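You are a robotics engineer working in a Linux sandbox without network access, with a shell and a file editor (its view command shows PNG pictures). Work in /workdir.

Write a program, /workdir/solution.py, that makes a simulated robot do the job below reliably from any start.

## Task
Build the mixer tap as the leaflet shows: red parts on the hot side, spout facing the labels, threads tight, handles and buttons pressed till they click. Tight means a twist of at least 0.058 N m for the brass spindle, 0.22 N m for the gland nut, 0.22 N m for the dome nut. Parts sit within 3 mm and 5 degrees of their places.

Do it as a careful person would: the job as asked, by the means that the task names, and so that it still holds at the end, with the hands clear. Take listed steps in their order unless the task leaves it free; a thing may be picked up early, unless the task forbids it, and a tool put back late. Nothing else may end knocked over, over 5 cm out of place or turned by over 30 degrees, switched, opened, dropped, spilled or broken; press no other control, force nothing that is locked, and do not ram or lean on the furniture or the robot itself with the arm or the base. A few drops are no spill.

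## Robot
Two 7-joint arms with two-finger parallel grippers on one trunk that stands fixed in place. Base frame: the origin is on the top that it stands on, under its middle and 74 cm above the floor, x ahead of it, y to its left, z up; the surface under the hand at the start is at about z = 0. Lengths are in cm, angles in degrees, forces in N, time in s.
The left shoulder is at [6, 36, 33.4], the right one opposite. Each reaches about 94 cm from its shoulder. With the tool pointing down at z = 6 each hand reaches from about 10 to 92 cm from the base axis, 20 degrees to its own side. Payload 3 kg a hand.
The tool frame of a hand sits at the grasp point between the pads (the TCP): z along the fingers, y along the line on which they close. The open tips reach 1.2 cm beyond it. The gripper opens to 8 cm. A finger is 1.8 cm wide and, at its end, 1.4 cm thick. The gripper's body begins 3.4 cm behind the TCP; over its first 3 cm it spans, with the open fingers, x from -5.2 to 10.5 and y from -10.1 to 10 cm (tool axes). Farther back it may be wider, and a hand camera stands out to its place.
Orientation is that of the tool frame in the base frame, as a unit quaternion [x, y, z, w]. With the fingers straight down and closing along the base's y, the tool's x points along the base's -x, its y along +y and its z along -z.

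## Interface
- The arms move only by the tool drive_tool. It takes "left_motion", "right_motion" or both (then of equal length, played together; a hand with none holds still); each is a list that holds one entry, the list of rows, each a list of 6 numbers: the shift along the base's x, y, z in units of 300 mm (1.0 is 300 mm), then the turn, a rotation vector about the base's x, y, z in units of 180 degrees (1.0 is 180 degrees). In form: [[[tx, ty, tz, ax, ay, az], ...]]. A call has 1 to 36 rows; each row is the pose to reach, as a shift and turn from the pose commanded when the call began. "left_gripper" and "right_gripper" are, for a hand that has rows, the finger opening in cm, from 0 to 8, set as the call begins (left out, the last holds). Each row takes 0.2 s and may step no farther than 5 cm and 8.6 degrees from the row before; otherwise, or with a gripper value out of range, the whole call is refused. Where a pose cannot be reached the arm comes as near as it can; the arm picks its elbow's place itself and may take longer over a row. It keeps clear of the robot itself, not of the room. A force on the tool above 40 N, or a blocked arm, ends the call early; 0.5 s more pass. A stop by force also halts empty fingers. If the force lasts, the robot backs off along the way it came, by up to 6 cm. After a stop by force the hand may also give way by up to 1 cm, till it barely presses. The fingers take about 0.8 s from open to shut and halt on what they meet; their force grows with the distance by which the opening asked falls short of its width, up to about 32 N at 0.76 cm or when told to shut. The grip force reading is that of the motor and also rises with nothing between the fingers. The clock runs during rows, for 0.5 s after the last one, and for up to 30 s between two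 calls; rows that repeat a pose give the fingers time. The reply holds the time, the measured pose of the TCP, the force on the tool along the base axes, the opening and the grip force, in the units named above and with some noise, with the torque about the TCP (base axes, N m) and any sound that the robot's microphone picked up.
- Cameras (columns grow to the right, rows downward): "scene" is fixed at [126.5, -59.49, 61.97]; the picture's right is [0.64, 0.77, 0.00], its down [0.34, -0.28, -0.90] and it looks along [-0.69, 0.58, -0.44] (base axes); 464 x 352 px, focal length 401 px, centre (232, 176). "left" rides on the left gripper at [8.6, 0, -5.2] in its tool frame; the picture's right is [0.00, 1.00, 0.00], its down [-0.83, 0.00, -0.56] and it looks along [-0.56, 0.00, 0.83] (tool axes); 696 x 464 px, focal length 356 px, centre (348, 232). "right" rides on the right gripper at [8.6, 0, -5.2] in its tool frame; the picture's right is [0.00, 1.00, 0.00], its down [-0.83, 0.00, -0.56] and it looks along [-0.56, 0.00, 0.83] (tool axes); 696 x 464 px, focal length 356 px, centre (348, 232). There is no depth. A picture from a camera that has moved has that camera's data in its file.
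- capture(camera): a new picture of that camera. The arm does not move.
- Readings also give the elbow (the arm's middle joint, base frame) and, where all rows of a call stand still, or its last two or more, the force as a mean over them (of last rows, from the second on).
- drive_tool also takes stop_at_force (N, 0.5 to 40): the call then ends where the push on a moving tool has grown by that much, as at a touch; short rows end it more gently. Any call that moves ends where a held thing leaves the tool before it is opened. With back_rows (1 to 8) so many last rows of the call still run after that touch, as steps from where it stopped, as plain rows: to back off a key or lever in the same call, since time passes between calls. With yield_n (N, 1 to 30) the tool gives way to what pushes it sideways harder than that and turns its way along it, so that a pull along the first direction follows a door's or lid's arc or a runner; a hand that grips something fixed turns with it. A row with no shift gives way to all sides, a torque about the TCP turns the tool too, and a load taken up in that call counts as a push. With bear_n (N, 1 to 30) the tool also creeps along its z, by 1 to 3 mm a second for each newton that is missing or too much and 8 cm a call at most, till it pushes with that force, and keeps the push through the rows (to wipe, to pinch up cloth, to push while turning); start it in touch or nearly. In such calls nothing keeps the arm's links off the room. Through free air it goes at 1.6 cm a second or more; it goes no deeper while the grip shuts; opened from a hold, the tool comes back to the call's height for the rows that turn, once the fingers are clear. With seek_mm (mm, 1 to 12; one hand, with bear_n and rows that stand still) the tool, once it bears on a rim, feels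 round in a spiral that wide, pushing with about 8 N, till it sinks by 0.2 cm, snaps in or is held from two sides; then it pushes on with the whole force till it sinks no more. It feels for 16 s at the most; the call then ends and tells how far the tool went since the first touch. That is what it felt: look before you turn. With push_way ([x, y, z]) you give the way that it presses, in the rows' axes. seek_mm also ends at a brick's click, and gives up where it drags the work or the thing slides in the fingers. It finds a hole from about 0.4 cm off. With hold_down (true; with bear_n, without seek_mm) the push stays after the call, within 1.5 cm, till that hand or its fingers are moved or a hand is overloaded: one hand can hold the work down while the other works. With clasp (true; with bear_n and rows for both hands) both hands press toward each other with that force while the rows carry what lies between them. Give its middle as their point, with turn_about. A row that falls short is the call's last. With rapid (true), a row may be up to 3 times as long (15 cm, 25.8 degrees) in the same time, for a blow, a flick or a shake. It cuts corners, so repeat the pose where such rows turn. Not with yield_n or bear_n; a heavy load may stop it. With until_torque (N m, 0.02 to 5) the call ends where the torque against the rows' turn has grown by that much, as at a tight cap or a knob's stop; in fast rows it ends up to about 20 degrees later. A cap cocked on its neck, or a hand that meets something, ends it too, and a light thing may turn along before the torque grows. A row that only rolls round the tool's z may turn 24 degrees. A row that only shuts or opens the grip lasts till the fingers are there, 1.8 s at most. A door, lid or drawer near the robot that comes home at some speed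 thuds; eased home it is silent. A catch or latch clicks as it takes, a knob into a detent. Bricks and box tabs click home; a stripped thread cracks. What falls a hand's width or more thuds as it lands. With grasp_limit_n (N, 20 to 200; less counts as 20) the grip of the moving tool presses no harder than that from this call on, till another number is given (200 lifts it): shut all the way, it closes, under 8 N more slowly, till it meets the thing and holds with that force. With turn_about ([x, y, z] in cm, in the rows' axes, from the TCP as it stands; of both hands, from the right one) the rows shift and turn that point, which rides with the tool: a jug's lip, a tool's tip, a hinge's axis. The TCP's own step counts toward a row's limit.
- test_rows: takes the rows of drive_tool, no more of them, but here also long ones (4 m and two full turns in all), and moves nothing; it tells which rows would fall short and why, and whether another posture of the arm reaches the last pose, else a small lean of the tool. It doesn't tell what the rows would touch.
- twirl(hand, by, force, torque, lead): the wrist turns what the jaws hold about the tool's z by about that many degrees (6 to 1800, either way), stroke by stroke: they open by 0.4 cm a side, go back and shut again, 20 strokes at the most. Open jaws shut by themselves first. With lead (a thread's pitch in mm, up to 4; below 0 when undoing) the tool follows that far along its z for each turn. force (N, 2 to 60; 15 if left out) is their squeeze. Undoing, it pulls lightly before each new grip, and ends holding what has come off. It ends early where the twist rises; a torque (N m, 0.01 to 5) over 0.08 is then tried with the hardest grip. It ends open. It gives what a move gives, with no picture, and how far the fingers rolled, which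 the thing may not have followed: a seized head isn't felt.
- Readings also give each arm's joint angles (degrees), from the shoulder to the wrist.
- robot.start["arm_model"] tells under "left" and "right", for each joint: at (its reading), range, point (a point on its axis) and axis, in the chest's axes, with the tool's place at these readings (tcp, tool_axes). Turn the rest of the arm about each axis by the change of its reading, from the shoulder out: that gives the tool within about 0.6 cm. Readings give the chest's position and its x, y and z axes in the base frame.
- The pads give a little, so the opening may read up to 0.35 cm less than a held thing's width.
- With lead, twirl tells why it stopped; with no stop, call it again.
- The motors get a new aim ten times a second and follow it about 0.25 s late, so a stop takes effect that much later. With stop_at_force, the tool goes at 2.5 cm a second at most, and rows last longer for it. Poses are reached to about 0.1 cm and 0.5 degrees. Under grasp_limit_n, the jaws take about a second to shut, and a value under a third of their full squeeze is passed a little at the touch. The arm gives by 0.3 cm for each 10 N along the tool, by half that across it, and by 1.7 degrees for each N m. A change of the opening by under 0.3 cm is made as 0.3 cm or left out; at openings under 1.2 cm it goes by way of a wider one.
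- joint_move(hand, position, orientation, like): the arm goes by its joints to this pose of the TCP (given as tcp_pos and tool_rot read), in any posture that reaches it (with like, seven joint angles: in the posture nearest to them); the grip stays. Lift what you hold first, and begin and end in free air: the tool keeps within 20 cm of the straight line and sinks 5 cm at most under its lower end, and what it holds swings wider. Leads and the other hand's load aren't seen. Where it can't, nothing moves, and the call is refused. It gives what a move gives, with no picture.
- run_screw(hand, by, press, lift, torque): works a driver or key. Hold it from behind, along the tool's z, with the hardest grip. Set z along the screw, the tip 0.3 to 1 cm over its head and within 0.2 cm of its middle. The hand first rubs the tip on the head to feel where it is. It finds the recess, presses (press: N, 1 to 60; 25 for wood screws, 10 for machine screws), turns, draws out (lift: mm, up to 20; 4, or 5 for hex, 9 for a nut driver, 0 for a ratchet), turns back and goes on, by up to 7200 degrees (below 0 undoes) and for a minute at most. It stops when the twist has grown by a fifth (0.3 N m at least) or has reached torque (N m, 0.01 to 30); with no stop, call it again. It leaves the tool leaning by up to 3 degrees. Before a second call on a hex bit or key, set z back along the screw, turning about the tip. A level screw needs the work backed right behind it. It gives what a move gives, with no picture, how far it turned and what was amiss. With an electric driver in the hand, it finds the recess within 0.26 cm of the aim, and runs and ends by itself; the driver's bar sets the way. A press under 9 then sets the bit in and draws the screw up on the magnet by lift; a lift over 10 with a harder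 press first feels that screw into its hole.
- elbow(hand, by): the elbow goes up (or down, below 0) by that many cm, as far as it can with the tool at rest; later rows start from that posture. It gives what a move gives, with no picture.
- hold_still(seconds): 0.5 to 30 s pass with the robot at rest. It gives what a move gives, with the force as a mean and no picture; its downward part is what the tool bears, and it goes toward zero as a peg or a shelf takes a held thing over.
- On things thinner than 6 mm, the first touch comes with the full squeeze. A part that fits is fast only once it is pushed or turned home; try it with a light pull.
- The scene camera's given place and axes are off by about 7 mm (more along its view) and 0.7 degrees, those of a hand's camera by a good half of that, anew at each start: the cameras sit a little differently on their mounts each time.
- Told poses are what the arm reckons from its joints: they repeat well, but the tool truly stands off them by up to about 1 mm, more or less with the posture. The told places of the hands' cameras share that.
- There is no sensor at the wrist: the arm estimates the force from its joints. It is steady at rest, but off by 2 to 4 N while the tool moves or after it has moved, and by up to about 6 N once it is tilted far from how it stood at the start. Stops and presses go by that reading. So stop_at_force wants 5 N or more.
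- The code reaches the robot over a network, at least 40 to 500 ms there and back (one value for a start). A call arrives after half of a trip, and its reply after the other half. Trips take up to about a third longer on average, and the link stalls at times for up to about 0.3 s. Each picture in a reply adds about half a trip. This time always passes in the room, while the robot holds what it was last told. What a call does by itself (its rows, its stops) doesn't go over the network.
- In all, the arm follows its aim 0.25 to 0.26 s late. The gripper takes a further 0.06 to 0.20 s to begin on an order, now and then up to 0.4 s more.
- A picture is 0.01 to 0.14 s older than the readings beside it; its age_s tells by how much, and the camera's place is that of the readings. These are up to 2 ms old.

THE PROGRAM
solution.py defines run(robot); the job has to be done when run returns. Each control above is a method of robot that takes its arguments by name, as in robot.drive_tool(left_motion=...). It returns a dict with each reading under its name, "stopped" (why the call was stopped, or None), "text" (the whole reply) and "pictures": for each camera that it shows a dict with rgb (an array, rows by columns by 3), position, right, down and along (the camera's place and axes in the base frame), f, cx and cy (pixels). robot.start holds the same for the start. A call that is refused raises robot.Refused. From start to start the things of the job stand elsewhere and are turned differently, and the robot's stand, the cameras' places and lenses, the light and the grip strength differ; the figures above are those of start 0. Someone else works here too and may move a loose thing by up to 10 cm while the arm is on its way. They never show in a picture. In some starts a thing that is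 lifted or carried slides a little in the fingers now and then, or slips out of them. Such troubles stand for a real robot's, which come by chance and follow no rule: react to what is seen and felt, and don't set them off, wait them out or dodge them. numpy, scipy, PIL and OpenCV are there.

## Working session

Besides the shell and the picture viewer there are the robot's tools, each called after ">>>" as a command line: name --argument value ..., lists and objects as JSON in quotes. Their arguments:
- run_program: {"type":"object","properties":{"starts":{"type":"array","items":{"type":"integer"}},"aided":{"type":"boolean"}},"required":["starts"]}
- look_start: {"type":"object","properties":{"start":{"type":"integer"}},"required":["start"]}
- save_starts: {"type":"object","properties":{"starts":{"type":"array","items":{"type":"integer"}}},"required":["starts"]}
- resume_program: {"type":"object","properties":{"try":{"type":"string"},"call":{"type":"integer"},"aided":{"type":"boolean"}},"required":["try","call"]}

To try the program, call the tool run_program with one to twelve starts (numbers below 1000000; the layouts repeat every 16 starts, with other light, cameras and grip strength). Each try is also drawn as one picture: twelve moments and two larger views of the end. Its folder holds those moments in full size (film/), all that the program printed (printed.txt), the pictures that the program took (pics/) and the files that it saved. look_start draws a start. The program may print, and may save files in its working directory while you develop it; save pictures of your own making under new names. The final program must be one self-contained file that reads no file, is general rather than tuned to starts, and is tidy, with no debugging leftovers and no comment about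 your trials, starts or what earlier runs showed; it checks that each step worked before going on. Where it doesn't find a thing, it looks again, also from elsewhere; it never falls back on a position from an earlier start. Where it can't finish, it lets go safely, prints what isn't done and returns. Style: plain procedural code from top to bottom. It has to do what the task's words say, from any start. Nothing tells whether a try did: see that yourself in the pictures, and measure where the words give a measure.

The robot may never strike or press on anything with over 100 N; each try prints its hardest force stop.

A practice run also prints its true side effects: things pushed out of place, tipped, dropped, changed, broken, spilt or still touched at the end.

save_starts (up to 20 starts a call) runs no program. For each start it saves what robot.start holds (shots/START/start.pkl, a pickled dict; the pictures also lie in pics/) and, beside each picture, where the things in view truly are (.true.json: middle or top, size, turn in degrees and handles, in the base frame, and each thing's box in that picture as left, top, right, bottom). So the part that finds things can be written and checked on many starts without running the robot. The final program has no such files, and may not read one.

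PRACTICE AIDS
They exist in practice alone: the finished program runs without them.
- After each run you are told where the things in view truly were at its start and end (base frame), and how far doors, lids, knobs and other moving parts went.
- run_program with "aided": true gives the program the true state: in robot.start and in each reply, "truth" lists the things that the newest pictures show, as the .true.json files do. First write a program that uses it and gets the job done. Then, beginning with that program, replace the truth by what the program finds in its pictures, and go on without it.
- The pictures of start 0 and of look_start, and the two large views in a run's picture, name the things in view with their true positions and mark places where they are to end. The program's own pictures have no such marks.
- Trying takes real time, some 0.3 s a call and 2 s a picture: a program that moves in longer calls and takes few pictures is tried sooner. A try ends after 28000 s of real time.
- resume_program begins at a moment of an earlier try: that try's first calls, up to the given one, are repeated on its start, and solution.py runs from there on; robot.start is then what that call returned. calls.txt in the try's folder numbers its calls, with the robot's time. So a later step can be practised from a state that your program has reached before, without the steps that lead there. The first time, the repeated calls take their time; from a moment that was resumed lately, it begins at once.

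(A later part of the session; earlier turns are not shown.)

```bash
cd /workdir; cat src/d_scene.py src/e_clear.py
```

```text
# ---------------------------------------------------------------- finding things

def level_plane(level):
    """The cells of a map of the table, 4 to the cm, as points at this level."""
    x, y = np.meshgrid(np.arange(400) / 4, np.arange(640) / 4 - 80)
    return np.dstack([x, y, level + 0 * x])


def spots(views, colour, size, level, count, within=1):
    """The places at this level where most edges of this colour show; long straight edges count little."""
    plane = level_plane(level)
    found, seen = np.zeros((2, *plane.shape[:2]), np.float32)
    for view in views:
        pixels = project(view, plane)
        free = sample(view["free"], pixels)
        coloured = free * (sample(view["colours"], pixels) == COLOURS.index(colour))
        edges = sample(view["broad"], pixels) * coloured[..., None]
        blurred = cv2.GaussianBlur(np.dstack([edges, np.linalg.norm(edges, axis=2), free]), (0, 0), 4 * size)
        found += blurred[..., 2] - 0.85 * np.linalg.norm(blurred[..., :2], axis=2)
        seen += blurred[..., 3]
    density = found / np.maximum(seen, 1) * within
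    places = []
    while len(places) < count and density.max() > 0.005:
        row, column = np.unravel_index(density.argmax(), density.shape)
        places.append(plane[row, column])
        cv2.circle(density, (int(column), int(row)), int(10 * size), 0, -1)
    return places


def find_body(views):
    """The rough pose of the tap body, from its red and blue labels and its rims."""
    shape, shifts, best = body_shape(), grid(1.8, 0.2, [-0.4, 0, 0.4]), (0.2, None)
    for red in spots(views, "red", 1.5, BOARD, 5):
        for blue in spots(views, "blue", 1.5, BOARD, 4):
            if abs(np.linalg.norm(blue - red) - 20.3) < 2.5:
                for twist in (-4, -2, 0, 2, 4):
                    R = turn(UP, heading(blue - red) - 90 + twist)
                    p = (red + blue) / 2 - R @ [3.8, 0, BOARD]
                    near = showing(views, p + UP * RIM, 2)
                    scores = np.array([match([view], shape, None, p, R, shifts)[0] for view in near])
                    if near and scores.max(1).mean() > best[0]:
                        best = scores.max(1).mean(), (p + shifts[scores.argmax(1)].mean(0) * [1, 1, 0], R)
    return best[1]


def calibrate(hand, views, p, R):
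    """Measures the camera's seat on its mount and the body's pose together; False if they do not agree."""
    shape, shifts = body_shape(), grid(2.0, 0.125, [-0.6, -0.3, 0, 0.3, 0.6])
    marks = np.array([SITES["hot"] + UP * RIM, SITES["cold"] + UP * RIM, UP * POST])
    mounts[hand] = np.zeros(6)
    seen = [project(view, marks @ R.T + p + shifts[match([view], shape, None, p, R, shifts)[0].argmax()])
            for view in views]

    def misfit(x):
        mounts[hand] = x[3:] * 0.4
        placed = marks @ (turn(UP, x[2]) @ R).T + p + [x[0], x[1], 0]
        return np.concatenate([(project(view, placed) - pixels).ravel() for view, pixels in zip(views, seen)] + [x])

    x = least_squares(misfit, least_squares(misfit, np.zeros(9), loss="soft_l1").x, loss="cauchy", f_scale=2).x
    misfit(x)
    p, R = p + [x[0], x[1], 0], turn(UP, x[2]) @ R
    body[hand] = fit(views, shape, p, R, [0.5, 0.5, 0.02, 0.02, 0.02, 2] + [0.4] * 6, p + UP * RIM, (5, 4, 3, 2, 2))
    return match(views, shape, None, *body[hand])[0][0] > 0.4


def find_leaflet(views):
    """Finds the leaflet's foot: a line 42 cm long with paper behind it and bare table before it."""
    plane = level_plane(TABLE)
    paper, seen = np.zeros((2, *plane.shape[:2]), np.float32)
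    for view in views:
        pixels = project(view, plane)
        rgb, free = sample(view["rgb"], pixels), sample(view["free"], pixels)
        paper += free * (0.35 - np.clip((rgb[..., 0] - rgb[..., 2]) / (rgb.max(2) + 10), 0, 0.4))
        seen += free
    paper = cv2.GaussianBlur(paper / np.maximum(seen, 1), (0, 0), 1.5)
    feet = np.stack(np.meshgrid(np.arange(24, 40, 0.5), np.arange(-36, 36.0)), -1).reshape(-1, 1, 2)
    best = -np.inf
    for yaw in np.arange(-20, 20.1, 1.5):
        front, along = turn(UP, yaw)[:2, :2].T
        line = feet + np.arange(-20.5, 21)[:, None] * along
        behind, before = (sample(paper, (line + d * front + [0, 80]) * 4) for d in (-0.7, 0.7))
        scores = (behind - before).mean(1)
        if scores.max() > best:
            best = scores.max()
            leaflet.update(foot=np.append(feet[scores.argmax(), 0], TABLE), R=turn(UP, yaw))
    return best > 0.08


def middle(part):
    return part["p"] + part["R"][:, 2] * KINDS[part["kind"]]["height"] / 2


def depth_below(kind, R):
    """How far a part in this attitude reaches below its foot."""
    r, h = np.transpose(KINDS[kind]["outline"])
    return np.max(r * np.hypot(R[2, 0], R[2, 1]) - h * R[2, 2])


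def attitudes(kind):
    """The ways a part may rest, from the likely to the unlikely: its rotations, and whether it rests squarely."""
    def tipped(tilt, pitch):
        return [turn(UP, yaw) @ turn([0, 1, 0], tilt) for yaw in range(0, 360, pitch)]
    if kind == "spout":
        return [([R @ turn([1, 0, 0], roll) for roll in rolls for R in tipped(3, 5)], False)
                for rolls in ((0,), (20, -20), (85, -85))]
    if kind == "spindle":
        return [(tipped(96, 12), True), (tipped(84, 12) + tipped(96, 12) + tipped(108, 12), False), ([np.eye(3)], True)]
    ways = [([np.eye(3)], True), (tipped(22, 45), False)]
    if kind in ("washer", "seal"):
        return ways + [(tipped(55, 30), False)]
    if "valve" in kind:
        return ways + [(tipped(104, 12), False)]
    on_side = tipped(115 if kind == "packing" else 90, 20)
    return ways + [(tipped(180, 360), True), (tipped(55, 30) + on_side + tipped(155, 60), False)]


def refined(views, kind, p, R, square=False):
    """The best reading near this pose, with a score for how well the views bear it out: about 1 where it is plain."""
    spec = KINDS[kind]
    doubt = [0.5, 0.5, 0.001, 0.001, 0.001, 6] if square else [0.5, 0.5, 0.2, 6, 6, 6]
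    p, R = fit(views, spec["shape"], p, R, doubt, middle(dict(kind=kind, p=p, R=R)), (3, 2, 2))
    edges, colour = match(views, spec["shape"], spec["colour"], p, R)
    return dict(kind=kind, p=p, R=R, state="loose", score=(edges[0] + min(colour[0] - 0.5, 0) * 0.8) / spec["clear"])


def oddness(part, square, chart):
    """How much the score is to be doubted because nothing accounts for the part resting like this."""
    kind, points, upright = part["kind"], bulk(part), part["R"][2, 2]
    room = min(np.linalg.norm((middle(part) - on_body("right", site))[:2]) for site in SITES.values())
    if room < 1.1 + 0.8 * KINDS[kind]["radius"]:
        return 1
    if square:
        return 0.3 * (np.mean(points[:, 2] < height_at(fixture_map(), points) - 0.2) > 0.12) + 0.05 * (upright < -0.9)
    if kind == "spout" or np.ptp(height_at(widened(chart, 0.25), points)) > 0:
        return 0.07
    return 0.07 if abs(upright) < 0.7 and kind != "spindle" else 0.3


def try_spot(views, chart, kind, spot, rotations, square, lifts=(-0.45, 0, 0.45)):
    """The best reading of what lies at the spot as a part of this kind; lifts are heights over the ground."""
    spec, best, ground = KINDS[kind], (-np.inf,), fixture_map()
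    views = showing(views, spot, 3)
    if not views:
        return None

    def places(spot, reach):
        points = grid(reach, 0.25, list({0, spec.get("perch", 0)}) if square else lifts) + spot * [1, 1, 0]
        return points + height_at(ground, points)[:, None] * UP

    points = places(spot, 2.5 if kind == "spindle" else 1.5)
    if kind == "spout" and rotations[0][2, 2] > 0.5:
        points = places(spot, 2.0)
        hubs = match(views, spec["shape"][:1], None, points.mean(0), np.eye(3), points - points.mean(0))[0]
        if hubs.max() < 0.25:
            return None
        points = places(points[hubs.argmax()], 0.75)
    for R in rotations:
        feet = points - R[:, 2] * spec["height"] / 2 * [1, 1, 0] + UP * depth_below(kind, R)
        edges, colour = match(views, spec["shape"], spec["colour"], feet.mean(0), R, feet - feet.mean(0))
        scores = edges + 0.3 * colour
        if scores.max() > best[0]:
            best = scores.max(), feet[scores.argmax()], R
    part = refined(views, kind, *best[1:], square)
    score = part["score"] - oddness(part, square, chart)
    length = np.mean([len(contour(spec["shape"], (eye_of(view) - part["p"]) @ part["R"])[0]) for view in views])
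    return dict(part, score=score, evidence=(score - 0.4) * length)


def on_body(hand, offset):
    p, R = body[hand]
    return p + R @ offset


def mask_out(views, pieces):
    """Leaves what these clouds of points cover out of all further matching."""
    for view in views:
        for piece in pieces:
            hull = cv2.convexHull(np.int32(project(view, piece)))
            cv2.polylines(cv2.fillConvexPoly(view["free"], hull, 0), [hull], True, 0, 3)


def missing(kind):
    return sum(name == kind for name, _ in STEPS) - sum(part["kind"] == kind for part in parts)


def find_parts(views):
    """Adds the missing parts that the views show: first in their likely attitudes, and the plainest kinds last."""
    x, y, _ = np.moveaxis((level_plane(0) - body["right"][0]) @ body["right"][1], -1, 0)
    area = (abs(x - 4) < 24) * (leaflet_map() < 3) * np.interp(abs(y), [39, 41, 50, 51], [1, 0.2, 0.2, 0])
    (x0, x1), (y0, y1), top = PAD
    corners = [[on_body("right", (a, b, z)) for z in (MAT, top)] for a, b in ((x0, y0), (x1, y0), (x1, y1), (x0, y1))]
    mask_out(views, [np.vstack([corners[k - 1], corners[k]]) for k in range(4)])
    mask_out(views, uprights() + [piece for part in parts for piece in pieces_of(part)])
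    mask_out(views, [np.vstack([ring(0.8, z, np.arange(0, 360, 30)) for z in (-1.2, 0)]) + top for top in stands])
    for enough, tier in itertools.product((0.75, 0.62), range(4)):
        for kind, spec in KINDS.items():
            if not missing(kind) or tier >= len(attitudes(kind)):
                continue
            chart = obstacle_map()
            readings = [try_spot(views, chart, kind, spot, *attitudes(kind)[tier])
                        for spot in spots(views, spec["colour"], 0.9, fixture_map() + 1.3, 24, area)]
            for part in sorted(filter(None, readings), key=lambda part: -part["score"]):
                alone = all(np.linalg.norm(middle(part) - middle(other)) > 1.5 for other in parts)
                if missing(kind) and part["score"] > enough and alone:
                    parts.append(part)
                    mask_out(views, pieces_of(part))

# ---------------------------------------------------------------- keeping clear

def block(xs, ys, zs):
    """Points that fill a box."""
    spans = [np.linspace(a, b, int(abs(b - a) / 1.4) + 2) for a, b in (xs, ys, zs)]
    return np.stack(np.meshgrid(*spans), -1).reshape(-1, 3)


def hand_points(opening):
    """The fingers, palm, camera and wrist in the tool frame, all but the fingertips a little oversize."""
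    finger = np.vstack([block((-0.9, 0.9), (0, 1.4), (-0.9, TIP)), block((-1, 1), (0.4, 2.9), (-3.4, -2.6))])
    finger = finger + [0, opening / 2, 0]
    return np.vstack([finger, finger * [1, -1, 1], block((-2.1, 2.1), (-10.2, 10.2), (-3.2, -3.1)),
                      block((7.4, 10.6), (-1.5, 1.5), (-4.1, -4.0)), block((-5.3, 7.4), (-1.6, 1.6), (-4.8, -4.7)),
                      ring(6, -9, np.arange(0, 360, 20)), ring(9, -18, np.arange(0, 360, 20))])


def bulk(part):
    """Points on the part's outside, in the frame that its pose is given in."""
    corners = np.array(KINDS[part["kind"]]["outline"])
    points = [ring(r, h, np.arange(0, 360, 30)) for r, h in corners]
    if part["kind"] == "spout":
        points += [block((u, u + 1), (-0.8, 0.8), (0.7 + u / 5.7, 2.3 + u / 5.7)) for u in range(2, 12)]
        points += [block((12, 14.6), (-1, 1), (0.7, 4.2))]
    return np.vstack(points) @ part["R"].T + part["p"]


def pieces_of(part):
    """The part's bulk in convex pieces."""
    points = bulk(part)
    if part["kind"] != "spout":
        return [points]
    reach = (points - part["p"]) @ part["R"][:, 0]
    return [points[(reach > a) & (reach < b)] for a, b in ((-2, 1.9), (1.9, 3.1), (2.9, 7.1), (6.9, 12.1), (11.9, 15))]


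def uprights():
    """Points on the two bosses and the post of the tap, and on the pegs of the mat."""
    pins = [(*SITES[site][:2], radius, top, COLLAR)
            for site, radius, top in (("hot", 1.4, RIM), ("cold", 1.4, RIM), ("post", 1.1, POST))]
    return [np.vstack([ring(radius, z, np.arange(0, 360, 30)) for z in (foot, top)]) + on_body("right", (x, y, 0))
            for x, y, radius, top, foot in pins + [(*peg, MAT) for peg in PEGS]]


def cells(points):
    """Where points lie on a map of the table, 4 cells to the cm."""
    return np.int32(np.round((points[..., :2] - [0, -80]) * 4))


def stamp(chart, points):
    layer = cv2.fillConvexPoly(np.zeros_like(chart), cv2.convexHull(cells(points)), float(points[:, 2].max()))
    np.maximum(chart, layer, out=chart)


def height_at(chart, points):
    x, y = np.moveaxis(cells(points), -1, 0)
    return chart[np.clip(y, 0, chart.shape[0] - 1), np.clip(x, 0, chart.shape[1] - 1)]


def fixture_map():
    """How high the mat, the board with its rails and the tap's bar with its collars stand."""
    chart = np.zeros((640, 400), np.float32)
    p, R = body["right"][0] * [1, 1, 0], turn(UP, heading(body["right"][1][:, 0]))
    tops = [block(xs, ys, (top, top)) for xs, ys, top in (
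        ((-11, 21), (-38, 38), MAT), ((-6, 6), (-5.6, 5.6), BOARD), ((-4.9, 4.9), (-14.8, 14.8), BOARD),
        ((-2.3, 2.3), (-12.3, 12.3), BAR), PAD)]
    for top in tops + [ring(1.9, COLLAR, np.arange(0, 360, 30)) + site for site in SITES.values()]:
        stamp(chart, top @ R.T + p)
    return chart


def leaflet_map():
    ahead, beside, _ = np.moveaxis((level_plane(TABLE) - leaflet["foot"]) @ leaflet["R"], -1, 0)
    return np.float32(np.clip((0.5 - ahead) * 2.1, 0, 28) * (abs(beside) < 22))


def obstacle_map(*skip):
    """How high everything stands, but for the parts to skip and those in the hands."""
    chart = fixture_map()
    standing = [part for part in parts if id(part) not in map(id, skip) and part["state"] not in SIDE]
    for piece in uprights() + [piece for part in standing for piece in pieces_of(part)]:
        stamp(chart, piece)
    for radius, tops in ((0.4, bumps), (0.8, stands)):
        for top in tops:
            stamp(chart, ring(radius, 0, np.arange(0, 360, 60)) + top)
    return np.maximum(chart, leaflet_map())


def widened(chart, margin):
    return cv2.dilate(chart, cv2.getStructuringElement(cv2.MORPH_ELLIPSE, (int(8 * margin) + 1,) * 2))


def intrusion(chart, points, poses):
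    """For each pose, how deep the points would reach into what stands on the map."""
    placed = points @ np.array([R.T for _, R in poses]) + np.array([p for p, _ in poses])[:, None]
    return (height_at(chart, placed) - placed[..., 2]).max(1)


def crowding(chart, points, poses):
    """A cost for each pose: 0 with room to spare, over 10 where it would touch something."""
    return sum(weight * np.clip(intrusion(widened(chart, margin), points, poses) * 5, 0, 1)
               for margin, weight in ((0, 20), (0.25, 5), (0.5, 2), (1, 1), (1.75, 0.5)))


def strain(hand, p, R):
    """A cost that grows as the pose nears the limits of the arm."""
    reach = np.linalg.norm((p - 21 * R[:, 2])[:2] - SHOULDER * [1, SIDE[hand]])
    twist = abs(wrist_angle(hand, p, R) - WRIST_MIDDLE)
    return 4 * max(0, reach - 75.5) + max(0, 27 - reach) + max(0, twist - 145) / 2


def held(hand):
    return next((part for part in parts if part["state"] == hand), None)


def forget(part):
    parts[:] = [other for other in parts if other is not part]


def travel(robot, hand, p, R, grip=None):
    """Goes to a pose over whatever is in the way, no higher than it has to, and gently into a narrow place."""
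    part = held(hand)
    points = np.vstack([hand_points(max(gap(hand), grip or 0))] + ([bulk(part)] if part else []))
    chart = obstacle_map()
    narrow = intrusion(widened(chart, 0.5), points, [(p, R)])[0] > -0.4
    chart = widened(chart, 1.75)
    for _ in range(4):
        p0, R0 = aim[hand]
        for height in np.arange(min(p0[2], p[2]), 40):
            start, end = (p0 + UP * max(0, height - p0[2]), R0), (p + UP * max(0, height - p[2]), R)
            if intrusion(chart, points, [start] + path(hand, start, end, 1.5)).max() < -1.2:
                break
        goals = [start] * 2 * int(height > p0[2]) + [end] * 2 * int(height > p[2]) + [end if narrow else (p, R)]
        if play(robot, {hand: route(hand, goals, 3.5 if part else 4.8)}, {hand: grip}):
            if not narrow or advance(robot, hand, p, step=0.5) < 0.4:
                return
        if "left the tool" not in str(now["stopped"]):
            break
        check_grip(hand)
    raise Trouble("the %s hand did not get to its place" % hand)


def park(robot, hand):
    p = np.array([46.0, 47 * SIDE[hand], 30])
    if np.linalg.norm(aim[hand][0] - p) > 2:
        travel(robot, hand, p, down())


def free_place(hand, lean):
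    """The pose that puts the held part on the mat, on this hand's side and as far from other things as may be."""
    chart, load = obstacle_map(), bulk(held(hand))
    chart[chart < MAT] = BOARD
    room = np.minimum(cv2.distanceTransform(np.uint8(chart < 1.5), cv2.DIST_L2, 5) / 4,
                      cv2.distanceTransform(np.uint8(chart < 5), cv2.DIST_L2, 5) / 4 - 7)
    places = np.array([on_body(hand, (x, y * SIDE[hand], MAT)) for x in range(-5, 14) for y in range(18, 35)])
    points, poses, costs = np.vstack([load, hand_points(gap(hand))]), [], []
    for yaw in (0, 90, -90, 180):
        R = down(yaw, lean)
        ways = [(p - UP * (points @ R[2]).min(), R) for p in places]
        costs += list(crowding(obstacle_map(), points, [(p + UP * 0.1, R) for p, _ in ways]) + abs(yaw) / 90
                      + [strain(hand, *way) - height_at(room, way[0] + load @ R.T).min() for way in ways])
        poses += ways
    return poses[np.argmin(costs)]
```

```bash
cd /workdir; cat src/f_look.py src/g_handle.py
```

```text
# ---------------------------------------------------------------- looking about

def look_pose(target, yaw, lean, distance):
    R = down(yaw, lean)
    return target - R @ (MOUNT + distance * MOUNT_AXES[:, 2]), R


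def survey(robot):
    """Pictures of the whole work area from both hands; each further sweep looks from other places."""
    dx, dy = next(SWEEPS)
    views = []
    for x, y, lean in ((42, -43, 34), (52, -43, 26), (64, -43, 15), (64, -19, 15), (52, -19, 26), (42, -19, 34)):
        eyes = dict(right=np.array([x + dx, y + dy, 31]), left=np.array([x + dx, y + dy + 48, 31]))
        play(robot, {hand: route(hand, [look_pose(eyes[hand], 0, lean, 0)]) for hand in SIDE}, dict(left=8, right=8))
        views += [look(robot, hand, 29) for hand in SIDE]
    return views


def measure_body(robot, hand, p, R):
    """Looks at the tap body from all round, closely and from afar, to calibrate this hand's camera on it."""
    yaw, half = heading(R[:, 0]), -90 * SIDE[hand]
    views = []
    for site, spin, lean, distance in (("post", 0, 30, 22), ("hot", 0, 0, 15), ("cold", 0, 0, 15),
                                       ("post", half, 0, 17), ("cold", 2 * half, 0, 15), ("hot", 2 * half, 0, 15),
                                       ("post", 2 * half, 20, 21)):
        travel(robot, hand, *look_pose(p + R @ SITES[site] + UP * (RIM + 0.5), yaw + spin, lean, distance), 8)
        views.append(look(robot, hand, distance))
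    return calibrate(hand, views, p, R)


def get_bearings(robot):
    """Finds the tap body, the leaflet and the parts."""
    for hand in SIDE:
        resync(hand)
        tints[hand] = np.ones(3)
    for _ in range(3):
        mounts.update(left=np.zeros(6), right=np.zeros(6))
        views = survey(robot)
        for hand in SIDE:
            balance([view for view in views if view["hand"] == hand])
        rough = find_body(views)
        if rough is None or not find_leaflet(views):
            continue
        body.update(left=rough, right=rough)
        for hand in ("right", "left"):
            park(robot, OTHER[hand])
            if not measure_body(robot, hand, *rough):
                break
        else:
            find_leaflet(views)
            return find_parts(views)
    raise Trouble("the tap body and the leaflet were not made out")


def still_there(views, part):
    views = showing(views, middle(part), 3)
    return views and refined(views, part["kind"], part["p"], part["R"])["score"] > 0.65


def loose(kind):
    return [part for part in parts if part["kind"] == kind and part["state"] in ("loose", "felt")]


def search(robot, kind, in_vain=()):
    """Looks over the table anew till a part of this kind shows; at first not where it was just looked for in vain."""
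    for sweep in range(4):
        for hand in SIDE:
            park(robot, hand)
        views = survey(robot)
        parts[:] = [part for part in parts if part["state"] != "loose" or still_there(views, part)]
        mask_out(views, in_vain if sweep == 0 else ())
        find_parts(views)
        if loose(kind):
            return
    raise Trouble("no %s is to be seen" % kind)


def close_views(robot, hand, part, yaw):
    """Two slanting pictures of the part from near by and from different sides, ending about at this yaw."""
    spout = part["kind"] == "spout"
    target = middle(part) + part["R"][:, 0] * 5 * spout
    options = [(yaw + spin, lean, distance + 5 * spout) for spin in range(-180, 180, 30)
               for lean in (0, 14, 28) for distance in (17, 21, 26)]
    poses = [look_pose(target, *option) for option in options]
    sights = np.array([-R @ MOUNT_AXES[:, 2] for _, R in poses])
    rays = target + sights[:, None] * np.arange(2, 16, 0.5)[:, None]
    hidden = (height_at(widened(obstacle_map(part), 1), rays) > rays[..., 2]).any(1)
    costs = 8 * hidden + 20 * (intrusion(widened(obstacle_map(), 1.75), hand_points(8), poses) > -1.2)
    costs = costs + [strain(hand, *pose) + lean / 10 + distance / 6 for pose, (_, lean, distance) in zip(poses, options)]
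    detour = np.array([abs(wrap(spin - yaw)) / 90 for spin, _, _ in options])
    apart = np.degrees(np.arccos(np.clip(sights @ sights.T, -1, 1)))
    pairs = (costs + detour / 2)[:, None] + (costs + detour) + np.maximum(0, 46 - apart) / 4
    views = []
    for k in np.unravel_index(pairs.argmin(), pairs.shape):
        travel(robot, hand, *poses[k], 8)
        views.append(look(robot, hand, options[k][2]))
    return views


def best_reading(views, part):
    """The pose that fits the views best, of all ways to rest near the part's last place; None if none fits."""
    kind, spot, chart = part["kind"], middle(part), obstacle_map(part)
    lift = part["p"][2] - depth_below(kind, part["R"]) - height_at(fixture_map(), spot)
    readings = [try_spot(views, chart, kind, spot, *attitude) for attitude in attitudes(kind)]
    readings.append(try_spot(views, chart, kind, spot, [part["R"]], False, lift + np.arange(-0.75, 0.8, 0.25)))
    readings = [reading for reading in readings if reading and reading["score"] > 0.58]
    return max(readings, key=lambda reading: reading["evidence"], default=None)


def locate(robot, hand, part, yaw):
    """Measures the part's pose from near by; False if it is not where it was."""
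    reading = best_reading(close_views(robot, hand, part, yaw), part)
    part.update(reading or {})
    return bool(reading)


# ---------------------------------------------------------------- handling parts

def grasps(hand, part):
    """Ways to take the part, as (cost, p, R, width, what to do next): fit it, pass it on, or shift it elsewhere."""
    kind, spec = part["kind"], KINDS[part["kind"]]
    foot, axis, across = part["p"], part["R"][:, 2], 2 * spec["radius"]
    ground = RIM if part["state"] == "felt" and spec["width"] < 3 else height_at(fixture_map(), middle(part))
    tilt, ways = angle(axis, UP), []
    yaws = [(abs(yaw) / 120, yaw) for yaw in range(-180, 180, 15)]
    if kind == "spout":
        yaws = [(cost, heading(part["R"][:, 0]) + off * SIDE[hand]) for cost, off in ((0, -90), (4, 90))]
    if tilt < 42:
        p = foot + axis * max(spec["grip"], ground + TIP + 0.05 - foot[2])
        then = "fit" if tilt < 10 and part["state"] == "loose" else "shift"
        for cost, yaw in yaws:
            ways.append((cost, p, swing(UP, axis) @ down(yaw), spec["width"], then))
            ways.append((cost + 9, p + axis * 0.2, swing(UP, axis) @ down(yaw, 20), spec["width"], "shift"))
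    elif tilt > 138:
        p = foot + axis * min(0.3, max(spec["height"] - 1.75, -0.5))
        ways = [(cost, p, swing(UP, -axis) @ down(yaw), across, "pass") for cost, yaw in yaws]
    else:
        slim = spec["height"] > 3 * spec["radius"]
        holds = [(share, spin) for share in (0.13, 0.05, 0.25, 0.45, 0.7, 0.85) for spin in (0, 180) if slim]
        holds += [(1, 0), (1, 180)] if kind == "spout" else [(0.5, spin) for spin in (0, 90, 180, 270)]
        for share, spin in holds:
            for lean in (-20, 0, 20):
                p, R = foot + axis * spec["height"] * share, down(heading(axis) + spin, lean)
                p[2] = max(p[2], ground + 0.1 + TIP * -R[2, 2] + 0.9 * abs(R[2, 0]))
                ready = slim and not spin and spec["height"] * share < spec["grip"] - 2.4
                cost = abs(share - 0.13) * 3 + abs(lean) / 15 + 9 * (not ready) if slim else lean / 15 + 6 * (not spin)
                width = spec["height"] if spin % 180 else across
                ways.append((cost + 8 * bool(spin % 180), p, R, width, "pass" if ready else "shift"))
    return ways


def best_grasp(hand, part, *without):
    ways, chart = grasps(hand, part), obstacle_map(part, *without)
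    costs = np.array([cost + strain(hand, p, R) + np.linalg.norm(p[:2] - SHOULDER * [1, SIDE[hand]]) / 10
                      for cost, p, R, _, _ in ways])
    for width in {way[3] for way in ways}:
        points, alike = hand_points(width + 1.1), [k for k, way in enumerate(ways) if way[3] == width]
        costs[alike] += np.maximum(*(crowding(chart, points, [(ways[k][1] - ways[k][2][:, 2] * back, ways[k][2])
                                                              for k in alike]) for back in (0, 3)))
    return (costs.min(), *ways[costs.argmin()][1:])


def hindrance(part):
    """The loose part that leaves the fingers no room beside this one, if there is such a one."""
    def cost(*without):
        return min(best_grasp(hand, part, *without)[0] for hand in SIDE)
    if cost() < 26:
        return None
    near = [other for other in parts if other is not part and other["state"] == "loose"
            and "perch" not in KINDS[other["kind"]] and np.linalg.norm(bulk(other) - middle(part), axis=1).min() < 7]
    return min((other for other in near if cost(other) < cost() - 12), key=cost, default=None)


def seize(robot, hand, part, foot, R):
    """Shuts the jaws on the part at this pose and notes how it sits in the hand; False if they find nothing."""
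    spec, opening = KINDS[part["kind"]], gap(hand)
    width = jaws(robot, hand, 0, spec["squeeze"])
    if not 0.2 < width < opening - 0.3:
        return False
    p, R = (foot - tcp(hand)) @ tool(hand), tool(hand).T @ R
    centre = (p + R[:, 2] * spec["height"] / 2) * [1, 0, 1]
    if abs(R[1, 2]) < 0.7:
        R = swing(R[:, 2], R[:, 2] * [1, 0, 1]) @ R
    part.update(state=hand, width=width, p=centre - R[:, 2] * spec["height"] / 2, R=R)
    return True


def let_go(robot, hand):
    """Opens the jaws a little; the part stays where it is."""
    part, width = held(hand), gap(hand)
    if part:
        part.update(state="loose", p=tcp(hand) + tool(hand) @ part["p"], R=tool(hand) @ part["R"])
        if is_squashed(hand, part):
            width = jaws(robot, hand, KINDS[part["kind"]]["width"] + 0.2)
    jaws(robot, hand, width + 1.2)


def is_squashed(hand, part):
    spec = KINDS[part["kind"]]
    return "squashed" in spec and spec["squashed"] - 0.5 < gap(hand) < spec["width"] - 0.2


def check_grip(hand):
    part = held(hand)
    if part and abs(gap(hand) - part["width"]) > min(0.45, part["width"] / 2) and not is_squashed(hand, part):
        raise Trouble("the %s slipped in the fingers" % part["kind"])


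def pick(robot, hand, part):
    """Takes the part up; tells what to do with it next."""
    spec, foot, axis = KINDS[part["kind"]], part["p"], part["R"][:, 2]
    raised = foot[2] - height_at(fixture_map(), foot)
    perched = axis[2] > 0.9 and abs(raised - spec.get("perch", np.inf)) < 0.4
    if perched:
        foot[2] += spec["perch"] - raised
    _, p, R, width, then = best_grasp(hand, part)
    to_ground = 0.3 * (spec["height"] < 1 and raised < 0.4 and axis[2] > 0.9)
    travel(robot, hand, p - R[:, 2] * 3, R, width + 1.1)
    if advance(robot, hand, p + R[:, 2] * to_ground, step=0.4) > 0.7 + to_ground:
        bumps.extend(tcp(hand) + R @ [0, side * (gap(hand) / 2 + 0.7), TIP] for side in (1, -1))
        raise Trouble("the fingers met something beside the %s" % part["kind"])
    if now["stopped"] and not to_ground:
        shift(robot, hand, -R[:, 2] * 0.08)
    if not seize(robot, hand, part, foot, part["R"]):
        part["state"] = "loose"
        raise Trouble("the jaws missed the %s" % part["kind"])
    if then == "fit" and abs(gap(hand) - width) > 0.35 and not is_squashed(hand, part):
        raise Trouble("the %s sits badly in the jaws" % part["kind"])
    if not lift(robot, hand, (axis if then == "fit" else UP) * 2.4):
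        let_go(robot, hand)
        raise Trouble("the %s did not come free" % part["kind"])
    if perched:
        stands.append(foot + UP * 1.2)
    check_grip(hand)
    if perched and is_squashed(hand, part):
        part["p"][2] = TIP
    return then


def set_down(robot, hand):
    """Puts the held part on a free place of the mat: upright if the hand can lean that far, else as it may rest."""
    part = held(hand)
    tilts = {lean: angle(down(0, lean) @ part["R"][:, 2], UP) for lean in range(-20, 51, 5)}
    lean = min(tilts, key=tilts.get)
    if tilts[lean] > 35:
        lean = min(tilts, key=lambda lean: min(abs(tilts[lean] - 95), 180 - tilts[lean]) + abs(lean) / 2)
    place, R = free_place(hand, lean)
    travel(robot, hand, place + UP * 2, R)
    advance(robot, hand, place - UP * 0.3)
    let_go(robot, hand)
    shift(robot, hand, UP * 4)
    if tilts[lean] <= 35:
        part["R"] = swing(part["R"][:, 2], UP) @ part["R"]
    part["p"][2] = MAT + depth_below(part["kind"], part["R"])


def hand_over(robot, giver):
    """Passes a part that is held by its side or foot to the other hand, which takes it by its top."""
    part, taker, side = held(giver), OTHER[giver], SIDE[giver]
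    spec = KINDS[part["kind"]]
    by_foot = part["R"][2, 2] > 0.7
    G = down(-90 * side, -90 if by_foot else -45)
    G = swing(G @ part["R"][:, 2], [0, -side, 0 if by_foot else 1]) @ G
    T = down(90 * side, -90) @ turn(UP, -90 * side) if by_foot else down(90 * side, -45)
    travel(robot, giver, np.array([57.0, 3 * side, 33 if by_foot else 27]), G)
    check_grip(giver)
    foot, R = tcp(giver) + tool(giver) @ part["p"], tool(giver) @ part["R"]
    p, T = foot + R[:, 2] * spec["grip"], swing(T[:, 2], -R[:, 2]) @ T
    travel(robot, taker, p + R[:, 2] * 12, T, spec["width"] + 1.6)
    move(robot, taker, p + R[:, 2] * 3)
    taken = advance(robot, taker, p, step=0.4, force=8) < 0.4 and seize(robot, taker, part, foot, R)
    loser = giver if taken else taker
    jaws(robot, loser, 2 * spec["radius"] + 1.5)
    shift(robot, loser, -aim[loser][1][:, 2] * 10, step=2.5)
    park(robot, loser)
    if not taken:
        raise Trouble("the other hand missed the %s" % part["kind"])
    check_grip(taker)
    return taker


def take(robot, part):
    """Takes the part up with the handier hand, after a close look; gives that hand and what to do next."""
    choices = {hand: best_grasp(hand, part) for hand in SIDE}
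    hand = min(SIDE, key=lambda hand: choices[hand][0])
    park(robot, OTHER[hand])
    if part["state"] == "loose" and not locate(robot, hand, part, heading(-choices[hand][2][:, 0])):
        forget(part)
        search(robot, part["kind"], pieces_of(part))
        return hand, "look"
    if best_grasp(OTHER[hand], part)[0] < best_grasp(hand, part)[0] - 8:
        return hand, "look"
    return hand, pick(robot, hand, part)


def fetch(robot, kind, site):
    """Gets a part of this kind into a hand, held by its top; gives that hand."""
    place = on_body("right", SITES[site])
    for _ in range(7):
        if not loose(kind):
            search(robot, kind)
        part = min(loose(kind), key=lambda part: np.linalg.norm(part["p"] - place))
        neighbour = hindrance(part)
        hand, then = take(robot, neighbour or part)
        if then in ("fit", "pass") and not neighbour:
            return hand if then == "fit" else hand_over(robot, hand)
        if held(hand):
            set_down(robot, hand)
    raise Trouble("no %s could be taken up" % kind)


def free_hands(robot):
    """After a mishap: puts down what a hand still holds, and lifts both hands clear."""
    for hand in SIDE:
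        resync(hand)
        part = held(hand)
        if part and jaws(robot, hand, 0, KINDS[part["kind"]]["squeeze"]) < 0.25:
            forget(part)
        if held(hand) and lift(robot, hand, UP * 2.4):
            part["width"] = gap(hand)
            park(robot, OTHER[hand])
            set_down(robot, hand)
        elif held(hand) or aim[hand][0][2] < 18:
            let_go(robot, hand)
            shift(robot, hand, -aim[hand][1][:, 2] * 4, step=1)
```

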